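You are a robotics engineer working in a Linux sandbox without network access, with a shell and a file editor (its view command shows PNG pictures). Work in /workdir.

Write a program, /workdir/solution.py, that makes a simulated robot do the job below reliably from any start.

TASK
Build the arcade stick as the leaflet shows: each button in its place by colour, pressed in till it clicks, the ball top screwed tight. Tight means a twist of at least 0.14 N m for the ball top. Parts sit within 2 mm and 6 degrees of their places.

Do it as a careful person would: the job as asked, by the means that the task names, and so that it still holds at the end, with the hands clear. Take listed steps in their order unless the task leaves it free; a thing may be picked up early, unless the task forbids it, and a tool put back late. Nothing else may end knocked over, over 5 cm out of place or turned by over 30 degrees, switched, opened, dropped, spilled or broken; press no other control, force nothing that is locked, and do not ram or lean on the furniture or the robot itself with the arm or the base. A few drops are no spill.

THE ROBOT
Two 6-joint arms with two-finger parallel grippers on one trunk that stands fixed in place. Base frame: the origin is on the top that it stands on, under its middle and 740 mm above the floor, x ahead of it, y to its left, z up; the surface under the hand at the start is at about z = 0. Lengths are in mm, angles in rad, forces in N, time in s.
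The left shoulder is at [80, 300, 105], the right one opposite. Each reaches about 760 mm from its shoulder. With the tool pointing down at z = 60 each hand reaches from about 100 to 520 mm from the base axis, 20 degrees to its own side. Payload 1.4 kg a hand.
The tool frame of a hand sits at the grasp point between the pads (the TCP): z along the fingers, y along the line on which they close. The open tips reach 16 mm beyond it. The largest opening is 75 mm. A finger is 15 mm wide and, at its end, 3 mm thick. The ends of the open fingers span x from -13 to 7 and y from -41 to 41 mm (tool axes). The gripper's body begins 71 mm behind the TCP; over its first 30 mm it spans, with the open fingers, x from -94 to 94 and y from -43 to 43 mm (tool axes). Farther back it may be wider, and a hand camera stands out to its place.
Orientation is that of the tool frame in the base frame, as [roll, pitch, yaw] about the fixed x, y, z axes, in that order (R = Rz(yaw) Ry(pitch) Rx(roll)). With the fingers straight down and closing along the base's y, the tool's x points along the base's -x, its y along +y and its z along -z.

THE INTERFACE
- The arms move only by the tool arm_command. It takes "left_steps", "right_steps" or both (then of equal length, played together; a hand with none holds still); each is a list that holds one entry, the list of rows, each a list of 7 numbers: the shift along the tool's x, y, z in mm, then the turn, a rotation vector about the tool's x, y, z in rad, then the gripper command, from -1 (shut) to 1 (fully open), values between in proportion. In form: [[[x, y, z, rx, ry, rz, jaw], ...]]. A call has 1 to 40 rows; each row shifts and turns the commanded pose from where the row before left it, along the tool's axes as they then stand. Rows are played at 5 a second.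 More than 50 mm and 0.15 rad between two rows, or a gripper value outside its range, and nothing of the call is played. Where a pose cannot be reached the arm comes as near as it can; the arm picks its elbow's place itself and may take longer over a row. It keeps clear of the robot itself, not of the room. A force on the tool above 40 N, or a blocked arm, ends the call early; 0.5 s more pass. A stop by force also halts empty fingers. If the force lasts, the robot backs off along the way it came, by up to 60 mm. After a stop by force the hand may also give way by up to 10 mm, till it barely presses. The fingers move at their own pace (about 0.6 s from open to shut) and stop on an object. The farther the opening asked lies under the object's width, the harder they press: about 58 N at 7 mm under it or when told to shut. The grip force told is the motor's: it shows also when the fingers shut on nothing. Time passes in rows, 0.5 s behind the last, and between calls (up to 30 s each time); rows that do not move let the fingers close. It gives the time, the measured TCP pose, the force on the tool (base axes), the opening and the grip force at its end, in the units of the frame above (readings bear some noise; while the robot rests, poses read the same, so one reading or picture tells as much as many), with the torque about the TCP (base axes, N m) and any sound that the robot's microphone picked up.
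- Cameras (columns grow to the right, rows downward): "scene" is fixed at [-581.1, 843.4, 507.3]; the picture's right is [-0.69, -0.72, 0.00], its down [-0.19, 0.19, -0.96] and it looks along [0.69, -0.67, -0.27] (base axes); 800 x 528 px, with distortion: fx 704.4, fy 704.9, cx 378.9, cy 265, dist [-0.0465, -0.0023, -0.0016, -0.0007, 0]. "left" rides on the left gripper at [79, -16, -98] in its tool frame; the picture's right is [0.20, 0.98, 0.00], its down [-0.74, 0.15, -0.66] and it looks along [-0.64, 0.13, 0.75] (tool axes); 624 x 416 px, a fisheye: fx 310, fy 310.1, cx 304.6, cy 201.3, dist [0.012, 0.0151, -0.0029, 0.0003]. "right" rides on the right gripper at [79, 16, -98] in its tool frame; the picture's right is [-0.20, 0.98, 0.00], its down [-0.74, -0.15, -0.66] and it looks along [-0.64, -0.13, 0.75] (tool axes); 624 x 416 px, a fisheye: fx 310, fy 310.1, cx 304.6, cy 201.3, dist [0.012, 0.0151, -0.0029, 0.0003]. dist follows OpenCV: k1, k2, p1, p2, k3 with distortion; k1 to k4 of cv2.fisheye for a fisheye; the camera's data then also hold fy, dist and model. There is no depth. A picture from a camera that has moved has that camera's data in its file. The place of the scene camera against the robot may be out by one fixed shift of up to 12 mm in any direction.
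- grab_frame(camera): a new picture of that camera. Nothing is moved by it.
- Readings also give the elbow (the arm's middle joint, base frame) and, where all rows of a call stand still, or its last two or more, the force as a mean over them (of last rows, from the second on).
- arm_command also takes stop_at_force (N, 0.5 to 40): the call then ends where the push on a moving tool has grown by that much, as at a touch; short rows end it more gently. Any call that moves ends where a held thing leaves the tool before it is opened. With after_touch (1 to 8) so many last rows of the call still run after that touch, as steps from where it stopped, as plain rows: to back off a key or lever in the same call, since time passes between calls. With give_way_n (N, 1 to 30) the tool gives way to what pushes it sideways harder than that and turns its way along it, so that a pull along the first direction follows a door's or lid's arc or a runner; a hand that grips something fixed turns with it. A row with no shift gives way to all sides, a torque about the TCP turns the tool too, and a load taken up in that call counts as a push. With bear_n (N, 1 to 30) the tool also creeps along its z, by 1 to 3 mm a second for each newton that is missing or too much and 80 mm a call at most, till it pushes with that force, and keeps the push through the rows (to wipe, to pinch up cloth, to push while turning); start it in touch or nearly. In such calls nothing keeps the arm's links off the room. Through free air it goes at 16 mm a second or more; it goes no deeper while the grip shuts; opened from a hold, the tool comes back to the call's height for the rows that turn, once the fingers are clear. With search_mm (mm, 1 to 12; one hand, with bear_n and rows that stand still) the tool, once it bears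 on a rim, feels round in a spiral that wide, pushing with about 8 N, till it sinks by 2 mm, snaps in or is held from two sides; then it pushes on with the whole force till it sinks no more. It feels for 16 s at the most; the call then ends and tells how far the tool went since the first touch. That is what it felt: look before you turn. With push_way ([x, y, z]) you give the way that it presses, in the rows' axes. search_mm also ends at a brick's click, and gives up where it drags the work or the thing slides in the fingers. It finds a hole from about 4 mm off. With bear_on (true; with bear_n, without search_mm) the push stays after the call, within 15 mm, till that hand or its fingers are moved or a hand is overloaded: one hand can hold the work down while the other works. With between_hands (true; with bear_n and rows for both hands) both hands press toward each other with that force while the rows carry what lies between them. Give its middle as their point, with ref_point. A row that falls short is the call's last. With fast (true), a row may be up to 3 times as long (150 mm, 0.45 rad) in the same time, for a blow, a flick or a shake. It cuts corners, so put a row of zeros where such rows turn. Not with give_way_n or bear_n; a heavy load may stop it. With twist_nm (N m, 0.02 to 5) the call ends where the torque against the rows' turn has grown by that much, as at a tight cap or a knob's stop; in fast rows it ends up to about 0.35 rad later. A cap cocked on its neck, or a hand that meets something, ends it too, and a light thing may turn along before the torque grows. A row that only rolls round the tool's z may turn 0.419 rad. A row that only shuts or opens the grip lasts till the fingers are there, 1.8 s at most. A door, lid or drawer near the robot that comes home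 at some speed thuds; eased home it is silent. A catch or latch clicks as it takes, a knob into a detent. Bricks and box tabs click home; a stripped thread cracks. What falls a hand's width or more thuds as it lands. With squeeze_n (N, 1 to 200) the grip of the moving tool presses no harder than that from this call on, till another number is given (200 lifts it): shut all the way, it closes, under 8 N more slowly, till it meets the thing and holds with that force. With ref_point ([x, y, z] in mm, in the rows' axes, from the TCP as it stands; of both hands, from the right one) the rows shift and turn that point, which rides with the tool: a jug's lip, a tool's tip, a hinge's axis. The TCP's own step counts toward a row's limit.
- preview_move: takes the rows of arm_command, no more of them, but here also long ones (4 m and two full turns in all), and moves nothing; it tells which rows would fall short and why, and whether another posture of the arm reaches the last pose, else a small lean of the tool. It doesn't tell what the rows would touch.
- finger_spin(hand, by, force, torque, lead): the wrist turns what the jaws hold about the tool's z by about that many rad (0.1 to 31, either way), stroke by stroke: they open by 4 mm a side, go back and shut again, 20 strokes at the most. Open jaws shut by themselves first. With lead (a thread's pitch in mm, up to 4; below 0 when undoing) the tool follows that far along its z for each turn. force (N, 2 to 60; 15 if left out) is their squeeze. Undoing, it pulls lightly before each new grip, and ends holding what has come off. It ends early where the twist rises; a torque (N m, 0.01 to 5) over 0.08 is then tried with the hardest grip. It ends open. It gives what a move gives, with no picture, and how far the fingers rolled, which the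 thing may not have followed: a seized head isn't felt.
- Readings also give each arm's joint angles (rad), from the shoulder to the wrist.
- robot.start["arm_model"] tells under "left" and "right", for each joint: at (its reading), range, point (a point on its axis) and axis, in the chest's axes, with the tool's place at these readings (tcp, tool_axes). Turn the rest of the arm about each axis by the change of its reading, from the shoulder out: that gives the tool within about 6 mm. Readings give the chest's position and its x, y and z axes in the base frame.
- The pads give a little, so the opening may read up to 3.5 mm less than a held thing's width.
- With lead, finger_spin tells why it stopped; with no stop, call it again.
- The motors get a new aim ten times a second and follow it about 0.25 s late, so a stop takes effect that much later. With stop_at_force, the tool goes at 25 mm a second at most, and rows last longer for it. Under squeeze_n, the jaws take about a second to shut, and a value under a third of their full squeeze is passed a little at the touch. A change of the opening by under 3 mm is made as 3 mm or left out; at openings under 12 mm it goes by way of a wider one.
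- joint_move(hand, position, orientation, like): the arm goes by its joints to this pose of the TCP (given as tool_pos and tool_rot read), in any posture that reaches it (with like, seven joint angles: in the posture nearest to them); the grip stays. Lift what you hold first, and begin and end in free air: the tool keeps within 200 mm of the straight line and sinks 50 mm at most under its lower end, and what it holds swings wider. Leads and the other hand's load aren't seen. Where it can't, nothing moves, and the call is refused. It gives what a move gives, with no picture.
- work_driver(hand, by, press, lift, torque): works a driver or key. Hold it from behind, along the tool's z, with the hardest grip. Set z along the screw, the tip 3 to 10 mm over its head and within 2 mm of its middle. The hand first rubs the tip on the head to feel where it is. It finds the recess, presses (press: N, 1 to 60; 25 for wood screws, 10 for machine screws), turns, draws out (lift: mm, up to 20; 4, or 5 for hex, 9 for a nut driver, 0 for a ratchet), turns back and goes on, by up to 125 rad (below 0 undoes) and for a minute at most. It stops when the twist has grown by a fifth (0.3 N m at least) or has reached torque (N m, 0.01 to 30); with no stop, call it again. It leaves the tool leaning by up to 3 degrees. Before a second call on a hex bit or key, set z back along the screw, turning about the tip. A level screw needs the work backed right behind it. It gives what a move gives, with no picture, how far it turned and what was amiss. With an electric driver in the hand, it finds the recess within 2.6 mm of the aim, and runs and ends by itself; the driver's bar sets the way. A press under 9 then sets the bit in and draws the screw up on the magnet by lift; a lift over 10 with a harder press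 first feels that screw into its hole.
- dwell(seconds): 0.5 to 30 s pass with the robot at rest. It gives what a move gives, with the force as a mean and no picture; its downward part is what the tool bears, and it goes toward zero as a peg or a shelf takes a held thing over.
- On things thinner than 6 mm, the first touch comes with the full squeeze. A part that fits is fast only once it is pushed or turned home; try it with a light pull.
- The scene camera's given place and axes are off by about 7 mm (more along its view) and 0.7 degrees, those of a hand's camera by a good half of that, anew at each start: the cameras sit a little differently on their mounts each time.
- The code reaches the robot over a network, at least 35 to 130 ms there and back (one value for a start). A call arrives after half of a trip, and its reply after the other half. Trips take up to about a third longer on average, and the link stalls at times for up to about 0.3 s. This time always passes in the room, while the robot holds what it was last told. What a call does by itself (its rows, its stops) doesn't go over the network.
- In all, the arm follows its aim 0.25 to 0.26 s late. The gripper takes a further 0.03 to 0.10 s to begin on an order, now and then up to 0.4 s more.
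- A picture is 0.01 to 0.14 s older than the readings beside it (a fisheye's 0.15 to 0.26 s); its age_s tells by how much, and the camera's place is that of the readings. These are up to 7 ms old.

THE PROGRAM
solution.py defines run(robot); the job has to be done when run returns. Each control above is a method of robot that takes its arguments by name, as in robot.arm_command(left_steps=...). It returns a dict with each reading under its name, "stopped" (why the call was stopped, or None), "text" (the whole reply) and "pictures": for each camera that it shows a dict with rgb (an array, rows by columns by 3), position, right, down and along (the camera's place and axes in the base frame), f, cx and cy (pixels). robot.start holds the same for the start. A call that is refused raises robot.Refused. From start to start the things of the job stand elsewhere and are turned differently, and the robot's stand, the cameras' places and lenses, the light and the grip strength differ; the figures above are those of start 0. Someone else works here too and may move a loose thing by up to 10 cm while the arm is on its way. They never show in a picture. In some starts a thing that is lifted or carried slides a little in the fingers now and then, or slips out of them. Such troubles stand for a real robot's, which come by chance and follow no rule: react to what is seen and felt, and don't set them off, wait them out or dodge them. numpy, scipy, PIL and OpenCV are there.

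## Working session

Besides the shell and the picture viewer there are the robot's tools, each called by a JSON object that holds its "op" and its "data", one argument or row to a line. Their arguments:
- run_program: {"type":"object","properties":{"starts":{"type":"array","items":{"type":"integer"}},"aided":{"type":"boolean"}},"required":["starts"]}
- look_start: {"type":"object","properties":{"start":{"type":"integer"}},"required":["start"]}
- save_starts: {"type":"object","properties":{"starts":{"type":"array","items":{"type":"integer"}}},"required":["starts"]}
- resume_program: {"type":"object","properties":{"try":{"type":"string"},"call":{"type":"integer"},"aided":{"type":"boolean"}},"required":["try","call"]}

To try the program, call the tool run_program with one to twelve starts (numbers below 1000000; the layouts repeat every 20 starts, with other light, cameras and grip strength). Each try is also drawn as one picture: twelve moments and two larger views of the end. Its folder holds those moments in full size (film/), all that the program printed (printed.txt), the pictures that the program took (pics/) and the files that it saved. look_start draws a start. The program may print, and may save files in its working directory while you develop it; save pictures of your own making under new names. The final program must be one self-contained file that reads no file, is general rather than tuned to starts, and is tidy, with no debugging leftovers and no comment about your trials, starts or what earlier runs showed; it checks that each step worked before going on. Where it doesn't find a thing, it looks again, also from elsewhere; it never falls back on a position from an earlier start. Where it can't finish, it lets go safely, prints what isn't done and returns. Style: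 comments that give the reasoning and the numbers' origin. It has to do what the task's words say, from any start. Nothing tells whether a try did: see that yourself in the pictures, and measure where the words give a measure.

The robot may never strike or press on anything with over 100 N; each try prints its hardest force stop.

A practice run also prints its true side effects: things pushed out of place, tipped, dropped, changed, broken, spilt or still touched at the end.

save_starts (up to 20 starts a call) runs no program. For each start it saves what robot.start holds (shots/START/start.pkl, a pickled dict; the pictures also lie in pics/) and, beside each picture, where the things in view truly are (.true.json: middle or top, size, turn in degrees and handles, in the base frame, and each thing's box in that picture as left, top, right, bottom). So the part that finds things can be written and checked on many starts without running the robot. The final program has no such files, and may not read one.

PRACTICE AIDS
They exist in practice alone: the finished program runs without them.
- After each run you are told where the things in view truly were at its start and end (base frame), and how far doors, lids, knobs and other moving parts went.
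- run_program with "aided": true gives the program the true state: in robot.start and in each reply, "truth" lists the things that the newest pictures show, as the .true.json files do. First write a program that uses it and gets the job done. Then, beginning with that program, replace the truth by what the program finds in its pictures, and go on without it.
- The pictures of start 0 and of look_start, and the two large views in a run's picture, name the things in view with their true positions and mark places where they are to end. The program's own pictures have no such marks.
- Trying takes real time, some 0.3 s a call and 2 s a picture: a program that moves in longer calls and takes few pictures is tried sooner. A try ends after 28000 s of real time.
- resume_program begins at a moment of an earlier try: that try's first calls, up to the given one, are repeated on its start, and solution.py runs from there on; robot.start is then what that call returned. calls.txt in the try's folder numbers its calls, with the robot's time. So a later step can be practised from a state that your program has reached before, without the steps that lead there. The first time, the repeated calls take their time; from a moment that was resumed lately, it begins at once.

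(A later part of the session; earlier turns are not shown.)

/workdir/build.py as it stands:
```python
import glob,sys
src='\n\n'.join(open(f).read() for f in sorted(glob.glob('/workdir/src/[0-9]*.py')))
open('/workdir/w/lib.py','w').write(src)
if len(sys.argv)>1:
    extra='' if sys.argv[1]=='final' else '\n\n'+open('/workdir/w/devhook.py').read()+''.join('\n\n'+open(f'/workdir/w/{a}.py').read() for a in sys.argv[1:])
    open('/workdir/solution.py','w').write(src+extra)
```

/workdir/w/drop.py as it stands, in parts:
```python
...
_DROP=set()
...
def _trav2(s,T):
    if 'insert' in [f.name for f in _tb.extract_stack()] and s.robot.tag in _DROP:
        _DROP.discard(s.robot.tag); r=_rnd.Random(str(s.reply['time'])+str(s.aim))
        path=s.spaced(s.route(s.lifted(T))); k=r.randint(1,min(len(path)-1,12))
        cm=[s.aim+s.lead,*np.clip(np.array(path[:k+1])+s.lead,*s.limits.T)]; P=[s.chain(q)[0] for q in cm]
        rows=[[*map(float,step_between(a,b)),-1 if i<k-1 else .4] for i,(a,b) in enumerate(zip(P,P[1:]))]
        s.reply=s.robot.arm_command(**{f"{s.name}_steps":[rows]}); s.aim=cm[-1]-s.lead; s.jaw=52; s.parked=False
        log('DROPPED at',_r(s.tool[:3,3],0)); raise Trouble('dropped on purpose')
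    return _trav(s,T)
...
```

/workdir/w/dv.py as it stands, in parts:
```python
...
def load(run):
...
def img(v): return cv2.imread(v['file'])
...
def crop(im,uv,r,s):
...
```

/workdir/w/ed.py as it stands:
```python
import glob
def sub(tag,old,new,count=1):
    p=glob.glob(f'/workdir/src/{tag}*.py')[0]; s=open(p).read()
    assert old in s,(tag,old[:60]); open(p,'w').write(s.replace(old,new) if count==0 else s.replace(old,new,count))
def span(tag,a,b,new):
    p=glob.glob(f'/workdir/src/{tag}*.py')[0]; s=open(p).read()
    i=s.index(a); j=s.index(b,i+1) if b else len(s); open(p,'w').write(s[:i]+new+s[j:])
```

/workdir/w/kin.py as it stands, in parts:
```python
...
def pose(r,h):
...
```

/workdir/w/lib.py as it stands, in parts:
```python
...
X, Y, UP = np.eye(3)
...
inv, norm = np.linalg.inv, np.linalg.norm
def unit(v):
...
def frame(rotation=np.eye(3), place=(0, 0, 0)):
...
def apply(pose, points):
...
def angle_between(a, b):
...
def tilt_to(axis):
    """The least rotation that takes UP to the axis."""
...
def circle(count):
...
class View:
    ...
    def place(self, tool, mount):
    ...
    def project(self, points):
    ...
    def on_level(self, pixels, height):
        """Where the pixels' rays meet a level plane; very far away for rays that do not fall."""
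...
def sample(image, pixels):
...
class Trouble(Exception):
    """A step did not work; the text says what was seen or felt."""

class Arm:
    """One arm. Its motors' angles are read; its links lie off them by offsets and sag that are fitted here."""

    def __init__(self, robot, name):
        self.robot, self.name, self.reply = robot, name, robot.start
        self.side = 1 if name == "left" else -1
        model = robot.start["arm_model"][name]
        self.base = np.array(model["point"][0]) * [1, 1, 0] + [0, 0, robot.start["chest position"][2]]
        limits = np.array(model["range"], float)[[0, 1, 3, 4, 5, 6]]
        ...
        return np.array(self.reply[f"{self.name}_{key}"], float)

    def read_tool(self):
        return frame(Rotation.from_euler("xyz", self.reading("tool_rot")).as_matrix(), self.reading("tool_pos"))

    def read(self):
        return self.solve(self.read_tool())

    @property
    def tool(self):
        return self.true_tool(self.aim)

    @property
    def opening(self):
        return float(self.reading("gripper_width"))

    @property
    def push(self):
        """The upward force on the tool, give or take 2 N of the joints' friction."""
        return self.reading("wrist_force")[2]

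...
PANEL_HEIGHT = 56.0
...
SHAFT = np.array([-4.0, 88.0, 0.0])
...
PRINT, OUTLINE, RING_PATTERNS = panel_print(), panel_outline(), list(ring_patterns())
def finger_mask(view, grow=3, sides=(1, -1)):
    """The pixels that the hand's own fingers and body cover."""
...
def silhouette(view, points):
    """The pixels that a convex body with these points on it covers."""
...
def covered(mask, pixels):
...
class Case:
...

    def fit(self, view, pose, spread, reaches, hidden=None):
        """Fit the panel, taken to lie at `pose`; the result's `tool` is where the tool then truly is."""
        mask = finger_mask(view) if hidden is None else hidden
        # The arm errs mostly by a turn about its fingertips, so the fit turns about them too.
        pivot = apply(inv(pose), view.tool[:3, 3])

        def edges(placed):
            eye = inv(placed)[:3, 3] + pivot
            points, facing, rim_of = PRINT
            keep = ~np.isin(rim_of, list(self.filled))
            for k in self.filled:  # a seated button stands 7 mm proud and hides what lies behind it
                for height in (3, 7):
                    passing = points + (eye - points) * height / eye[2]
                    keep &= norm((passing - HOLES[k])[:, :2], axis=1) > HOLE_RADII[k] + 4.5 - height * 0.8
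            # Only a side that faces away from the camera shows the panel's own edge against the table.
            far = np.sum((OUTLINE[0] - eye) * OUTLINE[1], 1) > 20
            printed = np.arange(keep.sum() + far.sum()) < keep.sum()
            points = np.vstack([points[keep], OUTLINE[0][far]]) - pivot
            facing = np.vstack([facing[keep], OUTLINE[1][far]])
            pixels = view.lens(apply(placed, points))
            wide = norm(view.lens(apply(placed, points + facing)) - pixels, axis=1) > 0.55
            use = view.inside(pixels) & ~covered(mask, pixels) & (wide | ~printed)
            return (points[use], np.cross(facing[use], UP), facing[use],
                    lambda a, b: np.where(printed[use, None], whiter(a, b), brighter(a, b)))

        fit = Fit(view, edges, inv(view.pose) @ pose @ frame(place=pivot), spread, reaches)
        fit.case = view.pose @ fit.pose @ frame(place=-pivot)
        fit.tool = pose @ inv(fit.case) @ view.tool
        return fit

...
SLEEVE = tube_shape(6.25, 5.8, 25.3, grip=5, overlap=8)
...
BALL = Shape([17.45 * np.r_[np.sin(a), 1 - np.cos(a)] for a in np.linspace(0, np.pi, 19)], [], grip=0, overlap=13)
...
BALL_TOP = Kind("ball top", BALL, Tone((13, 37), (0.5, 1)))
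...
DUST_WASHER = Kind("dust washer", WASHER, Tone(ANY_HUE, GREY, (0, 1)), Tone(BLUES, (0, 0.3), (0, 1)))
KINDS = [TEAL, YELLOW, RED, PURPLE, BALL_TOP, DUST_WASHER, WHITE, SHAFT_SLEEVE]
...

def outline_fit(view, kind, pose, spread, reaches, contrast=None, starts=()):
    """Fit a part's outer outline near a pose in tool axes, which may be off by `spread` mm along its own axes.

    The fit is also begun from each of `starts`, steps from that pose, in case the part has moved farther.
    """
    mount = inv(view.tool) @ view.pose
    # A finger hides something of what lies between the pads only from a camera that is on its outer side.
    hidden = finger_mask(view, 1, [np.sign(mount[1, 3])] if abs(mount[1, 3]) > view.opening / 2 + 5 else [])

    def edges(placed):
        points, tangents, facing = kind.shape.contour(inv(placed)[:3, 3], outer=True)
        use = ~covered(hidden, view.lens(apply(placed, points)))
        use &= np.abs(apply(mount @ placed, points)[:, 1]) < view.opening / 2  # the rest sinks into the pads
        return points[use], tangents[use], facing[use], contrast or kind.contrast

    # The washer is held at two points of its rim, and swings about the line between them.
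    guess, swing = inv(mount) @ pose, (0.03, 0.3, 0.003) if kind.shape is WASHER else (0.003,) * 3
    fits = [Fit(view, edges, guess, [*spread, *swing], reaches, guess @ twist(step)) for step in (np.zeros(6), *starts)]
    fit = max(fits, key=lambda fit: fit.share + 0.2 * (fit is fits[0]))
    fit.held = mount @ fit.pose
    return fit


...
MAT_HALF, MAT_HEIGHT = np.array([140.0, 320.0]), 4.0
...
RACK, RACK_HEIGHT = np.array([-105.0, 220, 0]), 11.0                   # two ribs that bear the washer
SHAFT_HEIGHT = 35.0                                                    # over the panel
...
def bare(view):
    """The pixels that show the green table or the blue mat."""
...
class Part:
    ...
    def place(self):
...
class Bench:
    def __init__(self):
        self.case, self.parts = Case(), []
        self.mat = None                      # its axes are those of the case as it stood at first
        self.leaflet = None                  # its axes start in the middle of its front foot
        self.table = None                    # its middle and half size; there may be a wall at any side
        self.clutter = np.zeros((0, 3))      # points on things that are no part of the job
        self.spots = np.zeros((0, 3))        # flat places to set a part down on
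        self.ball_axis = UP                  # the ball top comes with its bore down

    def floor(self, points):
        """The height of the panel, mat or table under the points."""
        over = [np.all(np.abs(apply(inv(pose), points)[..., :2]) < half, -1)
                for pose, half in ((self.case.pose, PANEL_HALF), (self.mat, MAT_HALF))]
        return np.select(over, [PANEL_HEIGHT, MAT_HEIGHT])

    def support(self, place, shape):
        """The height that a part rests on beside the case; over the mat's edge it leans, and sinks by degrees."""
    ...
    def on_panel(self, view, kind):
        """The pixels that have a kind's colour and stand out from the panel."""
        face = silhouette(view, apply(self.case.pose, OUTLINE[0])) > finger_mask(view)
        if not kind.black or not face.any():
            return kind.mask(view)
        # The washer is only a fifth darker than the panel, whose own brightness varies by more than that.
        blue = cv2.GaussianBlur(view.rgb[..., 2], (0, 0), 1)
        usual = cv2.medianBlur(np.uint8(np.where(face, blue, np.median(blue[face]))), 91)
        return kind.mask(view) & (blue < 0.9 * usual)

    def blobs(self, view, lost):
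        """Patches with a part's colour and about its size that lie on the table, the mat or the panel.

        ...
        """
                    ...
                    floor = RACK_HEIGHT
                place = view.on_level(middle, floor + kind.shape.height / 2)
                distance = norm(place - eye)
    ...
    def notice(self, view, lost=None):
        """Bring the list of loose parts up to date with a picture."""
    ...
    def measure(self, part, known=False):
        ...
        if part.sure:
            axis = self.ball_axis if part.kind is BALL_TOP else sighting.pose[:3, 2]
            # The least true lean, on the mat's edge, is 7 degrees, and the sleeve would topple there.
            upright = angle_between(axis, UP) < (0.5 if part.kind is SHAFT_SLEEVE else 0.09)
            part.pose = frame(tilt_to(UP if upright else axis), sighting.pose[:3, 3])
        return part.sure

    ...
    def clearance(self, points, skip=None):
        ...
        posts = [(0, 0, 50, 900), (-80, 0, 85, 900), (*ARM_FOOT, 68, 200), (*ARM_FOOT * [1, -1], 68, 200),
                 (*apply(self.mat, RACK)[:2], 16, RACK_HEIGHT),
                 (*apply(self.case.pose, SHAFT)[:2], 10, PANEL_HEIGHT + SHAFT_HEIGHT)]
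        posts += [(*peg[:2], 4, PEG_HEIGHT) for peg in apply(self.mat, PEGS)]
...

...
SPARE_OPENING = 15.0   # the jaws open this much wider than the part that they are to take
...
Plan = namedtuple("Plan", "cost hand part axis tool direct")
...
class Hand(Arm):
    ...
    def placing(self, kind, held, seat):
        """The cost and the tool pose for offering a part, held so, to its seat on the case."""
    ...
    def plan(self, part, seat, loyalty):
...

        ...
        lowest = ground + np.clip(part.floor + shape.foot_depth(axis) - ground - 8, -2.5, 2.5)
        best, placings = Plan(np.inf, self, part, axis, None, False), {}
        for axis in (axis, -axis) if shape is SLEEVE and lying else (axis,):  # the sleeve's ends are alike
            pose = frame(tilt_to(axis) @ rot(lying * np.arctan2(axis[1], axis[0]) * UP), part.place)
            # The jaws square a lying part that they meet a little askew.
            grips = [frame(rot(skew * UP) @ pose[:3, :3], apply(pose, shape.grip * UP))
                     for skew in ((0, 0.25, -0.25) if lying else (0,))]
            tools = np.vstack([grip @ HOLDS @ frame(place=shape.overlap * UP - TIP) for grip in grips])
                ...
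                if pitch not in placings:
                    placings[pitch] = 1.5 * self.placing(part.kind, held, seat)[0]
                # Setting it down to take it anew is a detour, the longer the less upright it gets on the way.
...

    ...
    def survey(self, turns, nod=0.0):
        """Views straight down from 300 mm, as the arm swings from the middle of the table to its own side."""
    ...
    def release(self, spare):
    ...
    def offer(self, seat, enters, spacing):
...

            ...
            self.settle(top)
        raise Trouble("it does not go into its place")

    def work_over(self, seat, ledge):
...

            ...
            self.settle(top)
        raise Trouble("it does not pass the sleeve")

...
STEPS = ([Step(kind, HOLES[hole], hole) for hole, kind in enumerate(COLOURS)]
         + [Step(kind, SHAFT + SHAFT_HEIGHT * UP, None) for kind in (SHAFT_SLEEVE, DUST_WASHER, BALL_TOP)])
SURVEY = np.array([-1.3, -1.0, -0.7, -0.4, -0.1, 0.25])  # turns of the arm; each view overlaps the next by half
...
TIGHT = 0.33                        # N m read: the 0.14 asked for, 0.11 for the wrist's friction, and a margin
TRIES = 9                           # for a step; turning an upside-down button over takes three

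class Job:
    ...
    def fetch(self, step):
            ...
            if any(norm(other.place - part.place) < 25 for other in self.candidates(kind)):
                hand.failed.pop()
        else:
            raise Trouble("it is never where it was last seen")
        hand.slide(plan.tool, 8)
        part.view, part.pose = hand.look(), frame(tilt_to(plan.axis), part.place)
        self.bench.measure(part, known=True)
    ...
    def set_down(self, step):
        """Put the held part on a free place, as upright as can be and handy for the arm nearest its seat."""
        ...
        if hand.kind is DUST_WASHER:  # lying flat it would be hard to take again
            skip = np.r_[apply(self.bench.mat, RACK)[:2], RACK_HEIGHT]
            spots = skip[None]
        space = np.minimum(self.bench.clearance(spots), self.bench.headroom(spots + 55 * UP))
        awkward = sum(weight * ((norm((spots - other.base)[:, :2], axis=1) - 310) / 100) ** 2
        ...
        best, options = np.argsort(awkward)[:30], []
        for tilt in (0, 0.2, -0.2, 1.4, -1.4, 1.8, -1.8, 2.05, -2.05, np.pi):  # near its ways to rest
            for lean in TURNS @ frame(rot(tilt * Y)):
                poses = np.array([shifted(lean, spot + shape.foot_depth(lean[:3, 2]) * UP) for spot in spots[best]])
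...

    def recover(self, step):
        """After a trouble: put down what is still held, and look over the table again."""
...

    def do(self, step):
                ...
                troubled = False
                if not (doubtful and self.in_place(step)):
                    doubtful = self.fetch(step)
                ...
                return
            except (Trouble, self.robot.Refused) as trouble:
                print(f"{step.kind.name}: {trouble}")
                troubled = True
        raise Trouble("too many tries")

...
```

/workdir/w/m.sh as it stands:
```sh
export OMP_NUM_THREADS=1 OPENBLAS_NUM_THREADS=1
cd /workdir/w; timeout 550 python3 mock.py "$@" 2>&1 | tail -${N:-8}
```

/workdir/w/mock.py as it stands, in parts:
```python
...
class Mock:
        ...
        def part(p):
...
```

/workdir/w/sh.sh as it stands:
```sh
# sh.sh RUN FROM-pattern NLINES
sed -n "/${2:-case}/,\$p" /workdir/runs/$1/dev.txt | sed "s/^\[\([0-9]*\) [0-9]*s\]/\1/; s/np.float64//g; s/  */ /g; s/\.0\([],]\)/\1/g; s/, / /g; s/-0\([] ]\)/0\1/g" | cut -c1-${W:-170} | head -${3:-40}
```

```bash
cd /workdir/w && sed -i 's/^    shade = red .*/    shade = red \/ cv2.erode(red, cv2.circle(np.zeros((17, 17), np.uint8), (8, 8), 8, 1))/' t7.py && python3 t7.py | awk '$3<0.9 || NR==17'
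```

```text
022_start1 78 0.77 [-0.22 -0.95 -0.24] 104 102
022_start1 83 0.67 [-0.23 -0.94 -0.27] 105 102
022_start2 77 0.75 [-0.16  0.76 -0.63] 129 122
022_start2 81 0.39 [-0.3   0.78 -0.56] 124 122
185 [(0.88, '019_start111', 108), (0.95, '020_start9', 82), (0.96, '020_start1', 82), (0.96, '021_start1', 83), (0.96, '021_start5', 80), (0.97, '018_start111', 387), (0.97, '019_start111', 106), (0.97, '019_start124', 121)]
```

```bash
cd /workdir/w && cat > e5.py <<'E'
from ed import *
sub('50','''def outline_fit(''','''def ball_axis(view, middle, guess):
    """The ball top's axis if its bore, a spot darker than all round it, is in sight; else the guess."""
    span = np.linspace(-1.3, 1.3, 66)  # rad from the line of sight; the bore is 9 of these cells wide
    grid = np.stack(np.meshgrid(span, span), -1)
    off = norm(grid, axis=-1, keepdims=True)
    ways = np.concatenate([unit(grid) * np.sin(off), np.cos(off)], -1) @ tilt_to(view.pose[:3, 3] - middle).T
    red = cv2.GaussianBlur(sample(view.rgb[..., 0], view.project(middle + BALL.radius * ways)), (0, 0), 2) + 1
    shade = red / cv2.erode(red, cv2.circle(np.zeros((17, 17), np.uint8), (8, 8), 8, 1)) + (off[..., 0] > 1)
    return -ways.reshape(-1, 3)[shade.argmin()] if shade.min() < 0.83 else guess


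def outline_fit(''')
sub('60','''        self.ball_axis = UP                  # the ball top comes with its bore down
''','''        self.ball_axis = UP                  # the ball top comes standing on the flat round its bore
        self.ball_upset = False              # whether it may have rolled off that
''')
span('60','            axis = self.ball_axis if part.kind','            part.pose = frame(tilt_to(UP if','''            if shape is BALL and self.ball_upset:
                self.ball_axis = ball_axis(view, sighting.pose[:3, 3], self.ball_axis)
            axis = self.ball_axis if shape is BALL else sighting.pose[:3, 2]
            # The least true lean, on the mat's edge, is 7 degrees; the sleeve would topple there, and the ball roll.
            upright = angle_between(axis, UP) < {SLEEVE: 0.5, BALL: 0.3}.get(shape, 0.09)
''')
sub('30','''class Arm:''','''class Misfit(Trouble):
    """A part did not go into its place."""


class Arm:''')
sub('70','raise Trouble("it does not go into its place")','raise Misfit("it does not go into its place")')
sub('70','raise Trouble("it does not pass the sleeve")','raise Misfit("it does not pass the sleeve")')
sub('70','''            # The jaws square a lying part that they meet a little askew.''','''            # The jaws square a lying button or sleeve that they meet a little askew.''')
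sub('70','((0, 0.25, -0.25) if lying else (0,))','((0, 0.25, -0.25) if lying and shape is not BALL else (0,))')
sub('70','''        best, placings = Plan(''','''        rolled = shape is BALL and axis[2] < 0.99  # it has to settle on its flat before its axis can be trusted
        best, placings = Plan(''')
sub('70','placings[pitch] = 1.5 * self.placing(','placings[pitch] = np.inf if rolled else 1.5 * self.placing(')
sub('80','''        for tilt in (0, 0.2, -0.2, 1.4, -1.4, 1.8, -1.8, 2.05, -2.05, np.pi):  # near its ways to rest
''','''        tilts = (0, 0.2, -0.2, 1.4, -1.4, 1.8, -1.8, 2.05, -2.05, np.pi) + (0.8, -0.8) * (shape is BALL)
        for tilt in tilts:  # near its ways to rest
''')
sub('80','''        hand.failed.pop()
        hand.release(SPARE_OPENING)
''','''        hand.failed.pop()
        if shape is BALL:
            self.bench.ball_axis = (tool @ hand.held)[:3, 2]
        hand.release(SPARE_OPENING)
''')
span('80','    def recover(self, step):','                if not (doubtful and','''    def recover(self, step, trouble):
        """After a trouble: put down what is still held, or else look over the table again."""
        hand = self.hand
        if hand.loaded:
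            self.set_down(step)
        else:
            hand.kind = hand.held = None
            for view in hand.survey(SURVEY):
                self.bench.notice(view, step.kind)
        if step.kind is BALL_TOP:
            self.bench.ball_upset = True
            if isinstance(trouble, Misfit):  # taking it to be upside down has it turned over, which shows its bore
                self.bench.ball_axis = -UP

    def do(self, step):
        doubtful, trouble = False, None
        for _ in range(TRIES):
            try:
                if trouble:
                    self.recover(step, trouble)
                trouble = None
''')
sub('80','''            except (Trouble, self.robot.Refused) as trouble:
                print(f"{step.kind.name}: {trouble}")
                troubled = True''','''            except (Trouble, self.robot.Refused) as caught:
                trouble = caught
                print(f"{step.kind.name}: {trouble}")''')
sub('80','TRIES = 9                           #','TRIES = 12                          #')
E
python3 e5.py; cat > dall.py <<'E'
_pp=Job.prepare
def _pp2(s):
    _pp(s); r=_rnd.Random(str(s.case.pose))
    for k in r.sample(range(10),3)+[10,11,12]: _DROP.add((STEPS[k].kind.name,STEPS[k].hole))
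Job.prepare=_pp2
E
sed -i 's/k=r.randint(1,min(len(path)-1,12))/k=r.randint(2,min(len(path)-1,30))/' drop.py; cd ..; python3 build.py trace drop dall; (N=12 sh w/m.sh 3 &  N=12 sh w/m.sh 11; wait) 2>&1 | cut -c1-150
```

```text
white button: none is to be seen where a hand can take it
white button: none is to be seen where a hand can take it
white button: none is to be seen where a hand can take it
white button: none is to be seen where a hand can take it
white button: none is to be seen where a hand can take it
white button: none is to be seen where a hand can take it
white button: none is to be seen where a hand can take it
white button: none is to be seen where a hand can take it
white button: none is to be seen where a hand can take it
white button: none is to be seen where a hand can take it
Stopped: too many tries. Not done: white button, teal button, yellow button, red button, purple button, red button, purple button, yellow button, teal
MOCK 11 undone [('sleeve', None), ('washer', None), ('teal', None), ('yellow', None), ('red', None), ('purple', None), ('red', None), ('purple', None)
red button: dropped on purpose
purple button: dropped on purpose
red button: it does not go into its place
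teal button: dropped on purpose
shaft sleeve: dropped on purpose
dust washer: dropped on purpose
ball top: dropped on purpose
The arcade stick is built.
MOCK 3 undone [] sim 1057s pics 232 cpu 76s
```

```bash
cd /workdir; head -1 runs/m11/dev.txt | cut -c1-100; W=130 sh w/sh.sh m11 DROPPED 9
```

```text
[59 12s]  meas shaft v4 d356 True 1.63 [226.0, 207.0, 17.0] tilt 1/0 err [-0.2, -0.1, -0.3]
94 DROPPED at [421 -13 146]
94 TROUBLE in insert dropped on purpose
94 recover
99 meas white v99 d387 True 1.80 [462 -21 20] tilt 20/0 err [0.1 -31.5 -52]
107 travel R [405 16 95] pitch 0.30 roll 0.00 j6 0.1 slack 0.33
109 in_place False [66. 22. -7.5]
110 travel L [458 -5 66] pitch 0.14 roll -0.35 j6 0.6 slack 0.35
112 meas white v112 d167 False 0.00 [462 -21 20] tilt 84/0 err [25.1 19 -52]
112 SEARCH
```

```bash
cd /workdir; W=130 sh w/sh.sh m11 "SEARCH" 8; cd w; python3 - <<'E'
from dv import *; from lib import *
D=load('m11'); ims=[]
for v in D['views']:
    if 112<v['n']<150:
        V=view(v); t=[t for t in v['truth'] if 'white' in t['name'] and t['centre'][2]>60][0]; c=np.array(t['centre']); d=norm(c-V.pose[:3,3])
        if d<420: im=crop(img(v),V.project(c),45,2); cv2.putText(im,f"{v['n']} d{d:.0f}",(2,12),0,.45,(0,255,255)); ims.append(im)
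print(t); cv2.imwrite('o.png',np.hstack(ims[:6]))
E
```

```text
112 SEARCH
117 meas white v117 d427 True 1.29 [468 -85 20] tilt 32/0 err [9.7 52.4 -52]
117 meas white v117 d310 True 1.27 [403 27 72] tilt 29/0 err [26.8 17.4 23.7]
125 meas white v125 d449 True 1.29 [346 146 69] tilt 93/0 err [-107.3 -16.6 20.9]
125 travel L [397 38 116] pitch 0.69 roll 0.13 j6 -0.9 slack 0.80
127 meas white v127 d153 False 0.70 [403 27 72] tilt 6/0 err [31.7 -4.1 23.7]
128 travel R [460 -73 65] pitch 0.28 roll -0.25 j6 -0.6 slack 0.10
130 meas white v130 d166 False 0.13 [468 -85 20] tilt 142/0 err [30.3 -43.8 -52]
{'name': 'small white button', 'centre': [444.0, -42.2, 72.2], 'tilt': 0}
```

```bash
cd /workdir/w && cat > e6.py <<'E'
from ed import *
span('60','    def blobs(self, view, lost):','                place = view.on_level(middle, floor + kind','''    def patches(self, view, kind, lost):
        """The outlines of the patches that have a kind's colour.

        The case is black, grey and white, so a colourless kind is looked for on it only when one is `lost`.
        """
        def disc(width):
            return cv2.getStructuringElement(cv2.MORPH_ELLIPSE, (width, width))

        mask = colour = kind.mask(view)
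        if not kind.coloured:
            mask = np.uint8(colour > self.case.silhouette(view, 3, PANEL_HEIGHT - MAT_HEIGHT))
        if lost and not kind.coloured:
            shaft = silhouette(view, apply(self.case.pose, SHAFT + 8 * circle(8) + [[0 * UP], [SHAFT_HEIGHT * UP]]))
            mask |= self.on_panel(view, kind) & (self.case.silhouette(view, -2) > shaft)
            mask = colour & cv2.morphologyEx(cv2.morphologyEx(mask, cv2.MORPH_OPEN, disc(3)), cv2.MORPH_CLOSE, disc(9))
        mask = cv2.morphologyEx(np.uint8(mask > finger_mask(view)), cv2.MORPH_OPEN, disc(5))
        return [outline[:, 0] for outline in cv2.findContours(mask, cv2.RETR_EXTERNAL, cv2.CHAIN_APPROX_NONE)[0]]

    def blobs(self, view, lost):
        """The patches of about a part's size that lie on the table, the mat or the panel, as parts."""
        hidden, ground, face, eye = finger_mask(view), bare(view), self.case.silhouette(view, -7), view.pose[:3, 3]
        for kind in KINDS:
            for outline in self.patches(view, kind, kind is lost):
                middle = outline.mean(0)
                if covered(face, outline).any():
                    floor = PANEL_HEIGHT
                elif kind is DUST_WASHER and norm(view.on_level(middle, RACK_HEIGHT) - self.rack) < 12:
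                    floor = RACK_HEIGHT
                else:
                    floor = self.support(view.on_level(middle, (MAT_HEIGHT + kind.shape.height) / 2), kind.shape)
''')
sub('60','''    def floor(self, points):''','''    @property
    def rack(self):
        return np.r_[apply(self.mat, RACK)[:2], RACK_HEIGHT]

    def floor(self, points):''')
sub('60','''(*apply(self.mat, RACK)[:2], 16, RACK_HEIGHT),
                 (*apply''','''(*self.rack[:2], 16, RACK_HEIGHT), (*apply''')
sub('80','''            skip = np.r_[apply(self.bench.mat, RACK)[:2], RACK_HEIGHT]
            spots = skip[None]
''','''            spots, skip = self.bench.rack[None], self.bench.rack
''')
sub('60','silhouette(view, apply(self.case.pose, OUTLINE[0]))','self.case.silhouette(view)',0)
sub('40','''    def fit(self, view, pose, spread''','''    def silhouette(self, view, margin=0.0, depth=0.0):
        """The pixels that the panel covers, grown by a margin and with this much of the walls under it."""
        top = OUTLINE[0] + margin * OUTLINE[1]
        return silhouette(view, apply(self.pose, [top, top - depth * UP]))

    def fit(self, view, pose, spread''')
E
python3 e6.py; cd ..; python3 build.py trace drop dall; (N=12 sh w/m.sh 4 &  N=12 sh w/m.sh 11; wait) 2>&1 | cut -c1-150 | uniq -c
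```

```text
     10 shaft sleeve: none is to be seen where a hand can take it
      1 Stopped: too many tries. Not done: shaft sleeve, dust washer, ball top.
      1 MOCK 11 undone [('sleeve', None), ('washer', None), ('ball', None)] sim 869s pics 248 cpu 68s
     10 purple button: held as it is, it cannot be brought to its place
      1 Stopped: too many tries. Not done: purple button, red button, purple button, yellow button, teal button, shaft sleeve, dust washer, ball top.
      1 MOCK 4 undone [('sleeve', None), ('washer', None), ('red', None), ('purple', None), ('purple', None), ('yellow', None), ('teal', None), ('ball', None)
```

```bash
cd /workdir; wc src/*.py; cat src/80_job.py
```

```text
   64   210  1822 src/10_geometry.py
  127   812  6588 src/20_view.py
  229  1571 12291 src/30_arm.py
  189  1345 10383 src/40_case.py
  256  2082 15417 src/50_shapes.py
  233  1709 14144 src/60_bench.py
  363  2844 20615 src/70_hand.py
  321  1971 16774 src/80_job.py
 1782 12544 98034 total
# --------------------------------------------------------------------------------------------------
# The job
# --------------------------------------------------------------------------------------------------
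# A step's seat is where the part's foot first meets the case, in case axes.
Step = namedtuple("Step", "kind seat hole")
# As the leaflet lists them: the small buttons, the far row and the near row from the left, then the stick.
COLOURS = [WHITE, WHITE, TEAL, YELLOW, RED, PURPLE, RED, PURPLE, YELLOW, TEAL]
STEPS = ([Step(kind, HOLES[hole], hole) for hole, kind in enumerate(COLOURS)]
         + [Step(kind, SHAFT + SHAFT_HEIGHT * UP, None) for kind in (SHAFT_SLEEVE, DUST_WASHER, BALL_TOP)])

SURVEY = np.array([-1.3, -1.0, -0.7, -0.4, -0.1, 0.25])  # turns of the arm; each view overlaps the next by half
# Looks at the panel that vary every joint: x and y (to the arm's own side) in case axes, turn and pitch.
CALIBRATION = ((30, 190, -1.3, 0.4), (-60, 60, -1.5, 0.3), (-20, 60, -0.6, 0.2), (-90, 170, -0.3, 0.3),
               (-60, 0, 0, 0.3), (-20, -60, 0.6, 0.45), (-150, 40, 1.0, 0.4), (-60, 60, 1.5, -0.1))
CAP_HEIGHT = 9.0                    # over the panel, of a button that has dropped into its hole
BALL_LOOSE, BALL_HOME = 49.0, 43.0  # height of the ball's middle over the panel at the thread's two ends
TIGHT = 0.33                        # N m read: the 0.14 asked for, 0.11 for the wrist's friction, and a margin
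TRIES = 12                          # for a step; turning an upside-down button over takes three


class Job:
    def __init__(self, robot):
        self.robot, self.bench = robot, Bench()
        self.case = self.bench.case
        self.hands = [Hand(robot, name, self.bench) for name in ("left", "right")]
        self.hand = self.hands[0]  # the one at work

    def use(self, hand):
        if hand is not self.hand:
            self.hand.park()
        self.hand = hand
        return hand

    # ---- getting to know the arms and the bench

    def prepare(self):
        views, sightings = [], []

        def learn(hand, view):
            known = sum(sighting[0] is hand for sighting in sightings)
            fit = known and self.case.follow(view, self.case.pose, 0.03) or known < 4 and self.case.search(view)
            if fit:
                seen = inv(fit.case) @ view.tool
                axes = np.kron(np.eye(2), seen[:3, :3])
                sightings.append((hand, hand.aim, seen, axes.T @ inv(fit.knowledge + 1e-4 * np.eye(6)) @ axes))
                self.case.pose = fit.case if self.case.pose is None else self.case.pose
                calibrate(self.hands, self.case, sightings)

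        for hand in self.hands:
            hand.find_mount(self.robot.start["pictures"][hand.name])
            hand.park()
        for hand in self.hands:
            for view in self.use(hand).survey(SURVEY):
                views.append((hand, hand.aim, view))
                learn(hand, view)
            if self.case.pose is None:
                raise Trouble("the case is not to be seen")
            for x, y, turn, pitch in CALIBRATION:
                place = self.case.pose[:3, 3] + [x, y * hand.side, 0]
                heading = np.arctan2(*(place - hand.base)[1::-1]) + turn * hand.side
                hand.settle(hand.true_tool(hand.lifted(frame(rot(heading * UP) @ rot(-pitch * Y) @ DOWNWARD, place))))
                learn(hand, hand.look())
        views = [view.place(hand.true_tool(motors), hand.mount) for hand, motors, view in views]
        self.bench.map_out(views)
        for view in views:
            self.bench.notice(view)

    def candidates(self, kind):
        """The loose parts of a kind, each measured; those that a close look does not bear out are dropped."""
        for part in [part for part in self.bench.parts if part.kind is kind and part.match is None]:
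            if not self.bench.measure(part) and norm(part.place - part.view.pose[:3, 3]) < 220:
                self.bench.parts.remove(part)
        return [part for part in self.bench.parts if part.kind is kind]

    def search(self, kind):
        """Look over the table for a part: with each arm, and again from between the first places."""
        for turns, nod in ((SURVEY, 0), (SURVEY - 0.15, 0.2), (SURVEY, -0.15)):
            for hand in sorted(self.hands, key=lambda hand: hand is not self.hand):
                for view in self.use(hand).survey(turns, nod):
                    self.bench.notice(view, kind)
                if any(part.sure for part in self.candidates(kind)):
                    return

    # ---- fetching

    def fetch(self, step):
        """Take up a part for the step. Returns whether it is held so that it can go straight to its seat."""
        kind, view = step.kind, None
        for attempt in range(10):
            if attempt < 3 and not self.candidates(kind):
                self.search(kind)
            loyalty = 0.6 * max(attempt - 1, 1)
            plans = [hand.plan(part, step.seat, loyalty) for part in self.candidates(kind) for hand in self.hands]
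            plan = min(plans, key=lambda plan: plan.cost + 30 * max(1.45 - plan.part.match, 0), default=None)
            if plan is None or plan.tool is None:
                raise Trouble("none is to be seen where a hand can take it")
            hand, part, hover = self.use(plan.hand), plan.part, withdrawn(plan.tool, HOVER)
            hand.failed.append(plan.tool)  # till it has proved itself
            if part.view is view and hand.alike(hover, hand.tool, 2.5 + attempt / 3, 0.15 + attempt / 50):
                break
            hand.jaw = 2 * kind.shape.radius + SPARE_OPENING
            hand.travel(hover)
            view = hand.look()
            part.view, part.doubt, part.match = view, np.inf, None
            self.bench.notice(view)
            if any(norm(other.place - part.place) < 25 for other in self.candidates(kind)):
                hand.failed.pop()
        else:
            raise Trouble("it is never where it was last seen")
        hand.slide(plan.tool, 8)
        part.view, part.pose = hand.look(), frame(tilt_to(plan.axis), part.place)
        self.bench.measure(part, known=True)
        self.bench.parts.remove(part)
        if part.match < 0.45 and kind.coloured:
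            hand.slide(hover)
            hand.failed.pop()
            raise Trouble("it has been moved")
        hand.pick_up(kind, inv(part.view.tool) @ part.pose)
        hand.failed.pop()
        return plan.direct

    def set_down(self, step):
        """Put the held part on a free place, as upright as can be and handy for the arm nearest its seat."""
        hand, shape = self.hand, self.hand.kind.shape
        nearest = min(self.hands, key=lambda other: norm(other.base - apply(self.case.pose, step.seat)))
        spots, skip = self.bench.spots, None
        if hand.kind is DUST_WASHER:  # lying flat it would be hard to take again
            spots, skip = self.bench.rack[None], self.bench.rack
        space = np.minimum(self.bench.clearance(spots), self.bench.headroom(spots + 55 * UP))
        awkward = sum(weight * ((norm((spots - other.base)[:, :2], axis=1) - 310) / 100) ** 2
                      for weight, other in ((1, nearest), (0.3, hand))) + np.maximum(50 - space, 0) / 3
        awkward += np.maximum(140 - spots[:, 0], 0) / 30
        best, options = np.argsort(awkward)[:30], []
        tilts = (0, 0.2, -0.2, 1.4, -1.4, 1.8, -1.8, 2.05, -2.05, np.pi) + (0.8, -0.8) * (shape is BALL)
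        for tilt in tilts:  # near its ways to rest
            for lean in TURNS @ frame(rot(tilt * Y)):
                poses = np.array([shifted(lean, spot + shape.foot_depth(lean[:3, 2]) * UP) for spot in spots[best]])
                tools = above_floor(poses @ inv(hand.held), hand.opening, spots[best, 2] + 1)
                costs = hand.rate(tools, hand.opening + SPARE_OPENING, skip, HOVER) + awkward[best] + 6 * abs(tilt)
                k = costs.argmin()
                if costs[k] < np.inf:  # a lying part can be stood up only from its top end
                    part = Part(hand.kind, poses[k, :3, 3], spots[best[k], 2], None, 0)
                    part.pose[:3, :3] = lean[:3, :3] @ rot((round(2 * tilt / np.pi) * np.pi / 2 - tilt) * Y)
                    onward = min(other.plan(part, step.seat, 0).cost for other in self.hands)
                    options.append((costs[k] + min(onward, 30), tools[k]))
        if not options:
            raise Trouble("there is no place to set it down")
        _, tool = min(options, key=lambda option: option[0])
        hand.failed.append(tool)
        hand.travel(withdrawn(tool, HOVER))
        hand.slide(tool, 6)
        hand.failed.pop()
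        if shape is BALL:
            self.bench.ball_axis = (tool @ hand.held)[:3, 2]
        hand.release(SPARE_OPENING)
        hand.slide(withdrawn(tool, HOVER))
        self.bench.notice(hand.look())

    # ---- fitting

    def insert(self, step):
        """Put the held part into its hole or onto the shaft, and let go of it there."""
        hand, kind = self.hand, step.kind
        cost, tool = hand.placing(kind, hand.held, step.seat)
        if cost == np.inf:
            raise Trouble("held as it is, it cannot be brought to its place")
        hand.travel(shifted(tool, 11 * UP))
        if kind is BALL_TOP:
            hand.offer(step.seat - 0.8 * UP, hand.lower_onto_thread, 1.5)  # the bore cuts that much off its foot
            hand.release(12)
            return
        if kind is DUST_WASHER:
            hand.work_over(step.seat, SLEEVE.height)
        elif kind is SHAFT_SLEEVE:  # swayed past the step where the thread ends
            hand.offer(step.seat, lambda gap: hand.lower([gap + 6, 8], 2.5), 1.8)
        else:
            hand.offer(step.seat, lambda gap: hand.lower([gap + 6, 6]), 2.2)
        hand.release(7)
        hand.slide(shifted(hand.tool, 18 * UP))

    def in_place(self, step):
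        """Whether the step's part is seen in its hole or down on the shaft."""
        hand = self.over(step.seat + 25 * UP, 50)
        view = hand.look()
        case = hand.find_case(view)
        if step.kind is BALL_TOP:
            seen = self.ball_height(view, case) is not None
        elif step.hole is not None:
            seen = cap_seen(view, step.kind, case @ frame(place=step.seat + CAP_HEIGHT * UP + step.kind.shape.foot))
        else:
            pose = inv(view.tool) @ case @ frame(place=SHAFT + 0.4 * UP - step.kind.shape.foot)
            seen = outline_fit(view, step.kind, pose, [0.5] * 3, (3, 2, 2)).found > 40  # of some 70 in sight
        if not seen:
            hand.failed.append(hand.tool)  # so that the next look is from elsewhere
        return seen

    def over(self, spot, opening):
        """Bring the fingertips of the hand that is best placed for it to a spot in case axes."""
        options = []
        for hand in self.hands:
            place = apply(self.case.pose @ hand.case_error, spot)
            tools = frame(place=place) @ HOLDS[HOLDS[:, 2, 2] < -0.7] @ frame(place=-TIP)
            cost = hand.rate(tools, opening, place, 8) + 0.1 * ~hand.alike(tools, hand.tool, 60, 0.15)
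            options.append((cost.min() + 0.3 * (hand is not self.hand), hand, tools[cost.argmin()]))
        _, hand, tool = min(options, key=lambda option: option[0])
        self.use(hand).jaw = opening
        hand.travel(tool)
        return hand

    def press(self, step):
        """Press a button home with the shut fingertips, a little farther at a time, till it is heard to snap."""
        spot = step.seat + (CAP_HEIGHT + 8) * UP
        hand = self.over(spot, 0)
        miss = apply(hand.find_case(hand.look()), spot) - apply(hand.tool, TIP)
        if norm(miss[:2]) > 2:
            hand.settle(shifted(hand.tool, miss))
            miss = np.zeros(3)
        top, snaps, idle = shifted(hand.tool, miss), hand.snaps, hand.push
        for depth in range(16, 44, 4):  # the arm is a spring of 1 to 2.5 N a mm; a button takes 6 to 24 N
            hand.slide(shifted(top, -depth * UP), 4)
            if hand.snaps > snaps or hand.push - idle > 28:
                break
        hand.slide(top)
        if hand.snaps == snaps:
            raise Trouble("no click was heard")

    def ball_height(self, view, case):
        """The height over the panel at which the ball's middle is seen on the shaft, or None."""
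        pose = inv(view.tool) @ case @ frame(place=SHAFT + (BALL_LOOSE + BALL_HOME) / 2 * UP)
        starts = [np.r_[shift * UP, 0, 0, 0] for shift in (-4, -2, 2, 4)]
        fit = outline_fit(view, BALL_TOP, pose, [1, 1, 5], (5, 4, 3, 2, 2), starts=starts)
        middle = (inv(case) @ view.pose @ fit.pose)[:3, 3] - SHAFT
        sight = unit(middle + SHAFT - apply(inv(case), view.pose[:3, 3]))
        if fit.share < 0.4 or norm(middle[:2]) > 3:
            return None
        return middle[2] - sight[2] * (middle[:2] @ sight[:2]) / (sight[:2] @ sight[:2])

    def screw(self, step):
        """Screw the ball down stroke by stroke till it is both felt and seen to be home, and tighten it."""
        reach = frame(place=BALL.overlap * UP - TIP)
        options = [(*hand.placing(BALL_TOP, inv(pitch @ reach), step.seat), hand)
                   for hand in self.hands for pitch in PITCHES[PITCHES[:, 2, 2] < -0.8]]
        _, tool, hand = min(options, key=lambda option: option[0])
        self.use(hand).jaw = 2 * BALL.radius + SPARE_OPENING
        hand.travel(shifted(tool, 15 * UP))
        grasp, arc, seated = frame(tool[:3, :3]) @ reach, None, False
        for _ in range(12):  # the thread takes six turns: 21 to 36 strokes, as the wrist's range allows
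            view = hand.look()
            case = hand.find_case(view)
            height = self.ball_height(view, case)
            if height is None:
                raise Trouble("the ball has left the shaft")
            if arc is None:
                middle = frame(place=apply(case, SHAFT + (BALL_LOOSE + BALL_HOME) / 2 * UP))
                arc = [middle @ frame(rot(turn * UP)) @ grasp for turn in np.linspace(0.9, -0.9, 16)]
                arc = np.array([hand.motors_for(tool) for tool in arc if hand.room(tool) > 0.02])
                hand.settle(middle @ grasp)
            if seated and height < BALL_HOME + 1.5 and hand.tighten(arc, TIGHT):
                return
            seated = any(hand.run_down(arc) for _ in range(6))
        raise Trouble("the ball does not get tight")

    def recover(self, step, trouble):
        """After a trouble: put down what is still held, or else look over the table again."""
        hand = self.hand
        if hand.loaded:
            self.set_down(step)
        else:
            hand.kind = hand.held = None
            for view in hand.survey(SURVEY):
                self.bench.notice(view, step.kind)
        if step.kind is BALL_TOP:
            self.bench.ball_upset = True
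            if isinstance(trouble, Misfit):  # taking it to be upside down has it turned over, which shows its bore
                self.bench.ball_axis = -UP

    def do(self, step):
        doubtful, trouble = False, None
        for _ in range(TRIES):
            try:
                if trouble:
                    self.recover(step, trouble)
                trouble = None
                if not (doubtful and self.in_place(step)):
                    doubtful = self.fetch(step)
                    if not doubtful:
                        self.set_down(step)
                        continue
                    self.insert(step)
                    if step.kind is not BALL_TOP and not self.in_place(step):
                        raise Trouble("it is not seen in its place")
                if step.hole is not None:
                    self.case.filled.add(step.hole)
                    self.press(step)
                elif step.kind is BALL_TOP:
                    self.screw(step)
                return
            except (Trouble, self.robot.Refused) as caught:
                trouble = caught
                print(f"{step.kind.name}: {trouble}")
        raise Trouble("too many tries")

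    def finish(self, step):
        """Put down what is still held, and take the hands away from the work."""
        with suppress(Trouble, self.robot.Refused):
            if self.hand.loaded:
                self.set_down(step)
        with suppress(Trouble, self.robot.Refused):
            self.hand.park()


def run(robot):
    job, done = Job(robot), 0
    try:
        job.prepare()
        for done, step in enumerate(STEPS):
            job.do(step)
        print("The arcade stick is built.")
    except (Trouble, robot.Refused) as trouble:
        print(f"Stopped: {trouble}. Not done: {', '.join(step.kind.name for step in STEPS[done:])}.")
    job.finish(STEPS[done])
```

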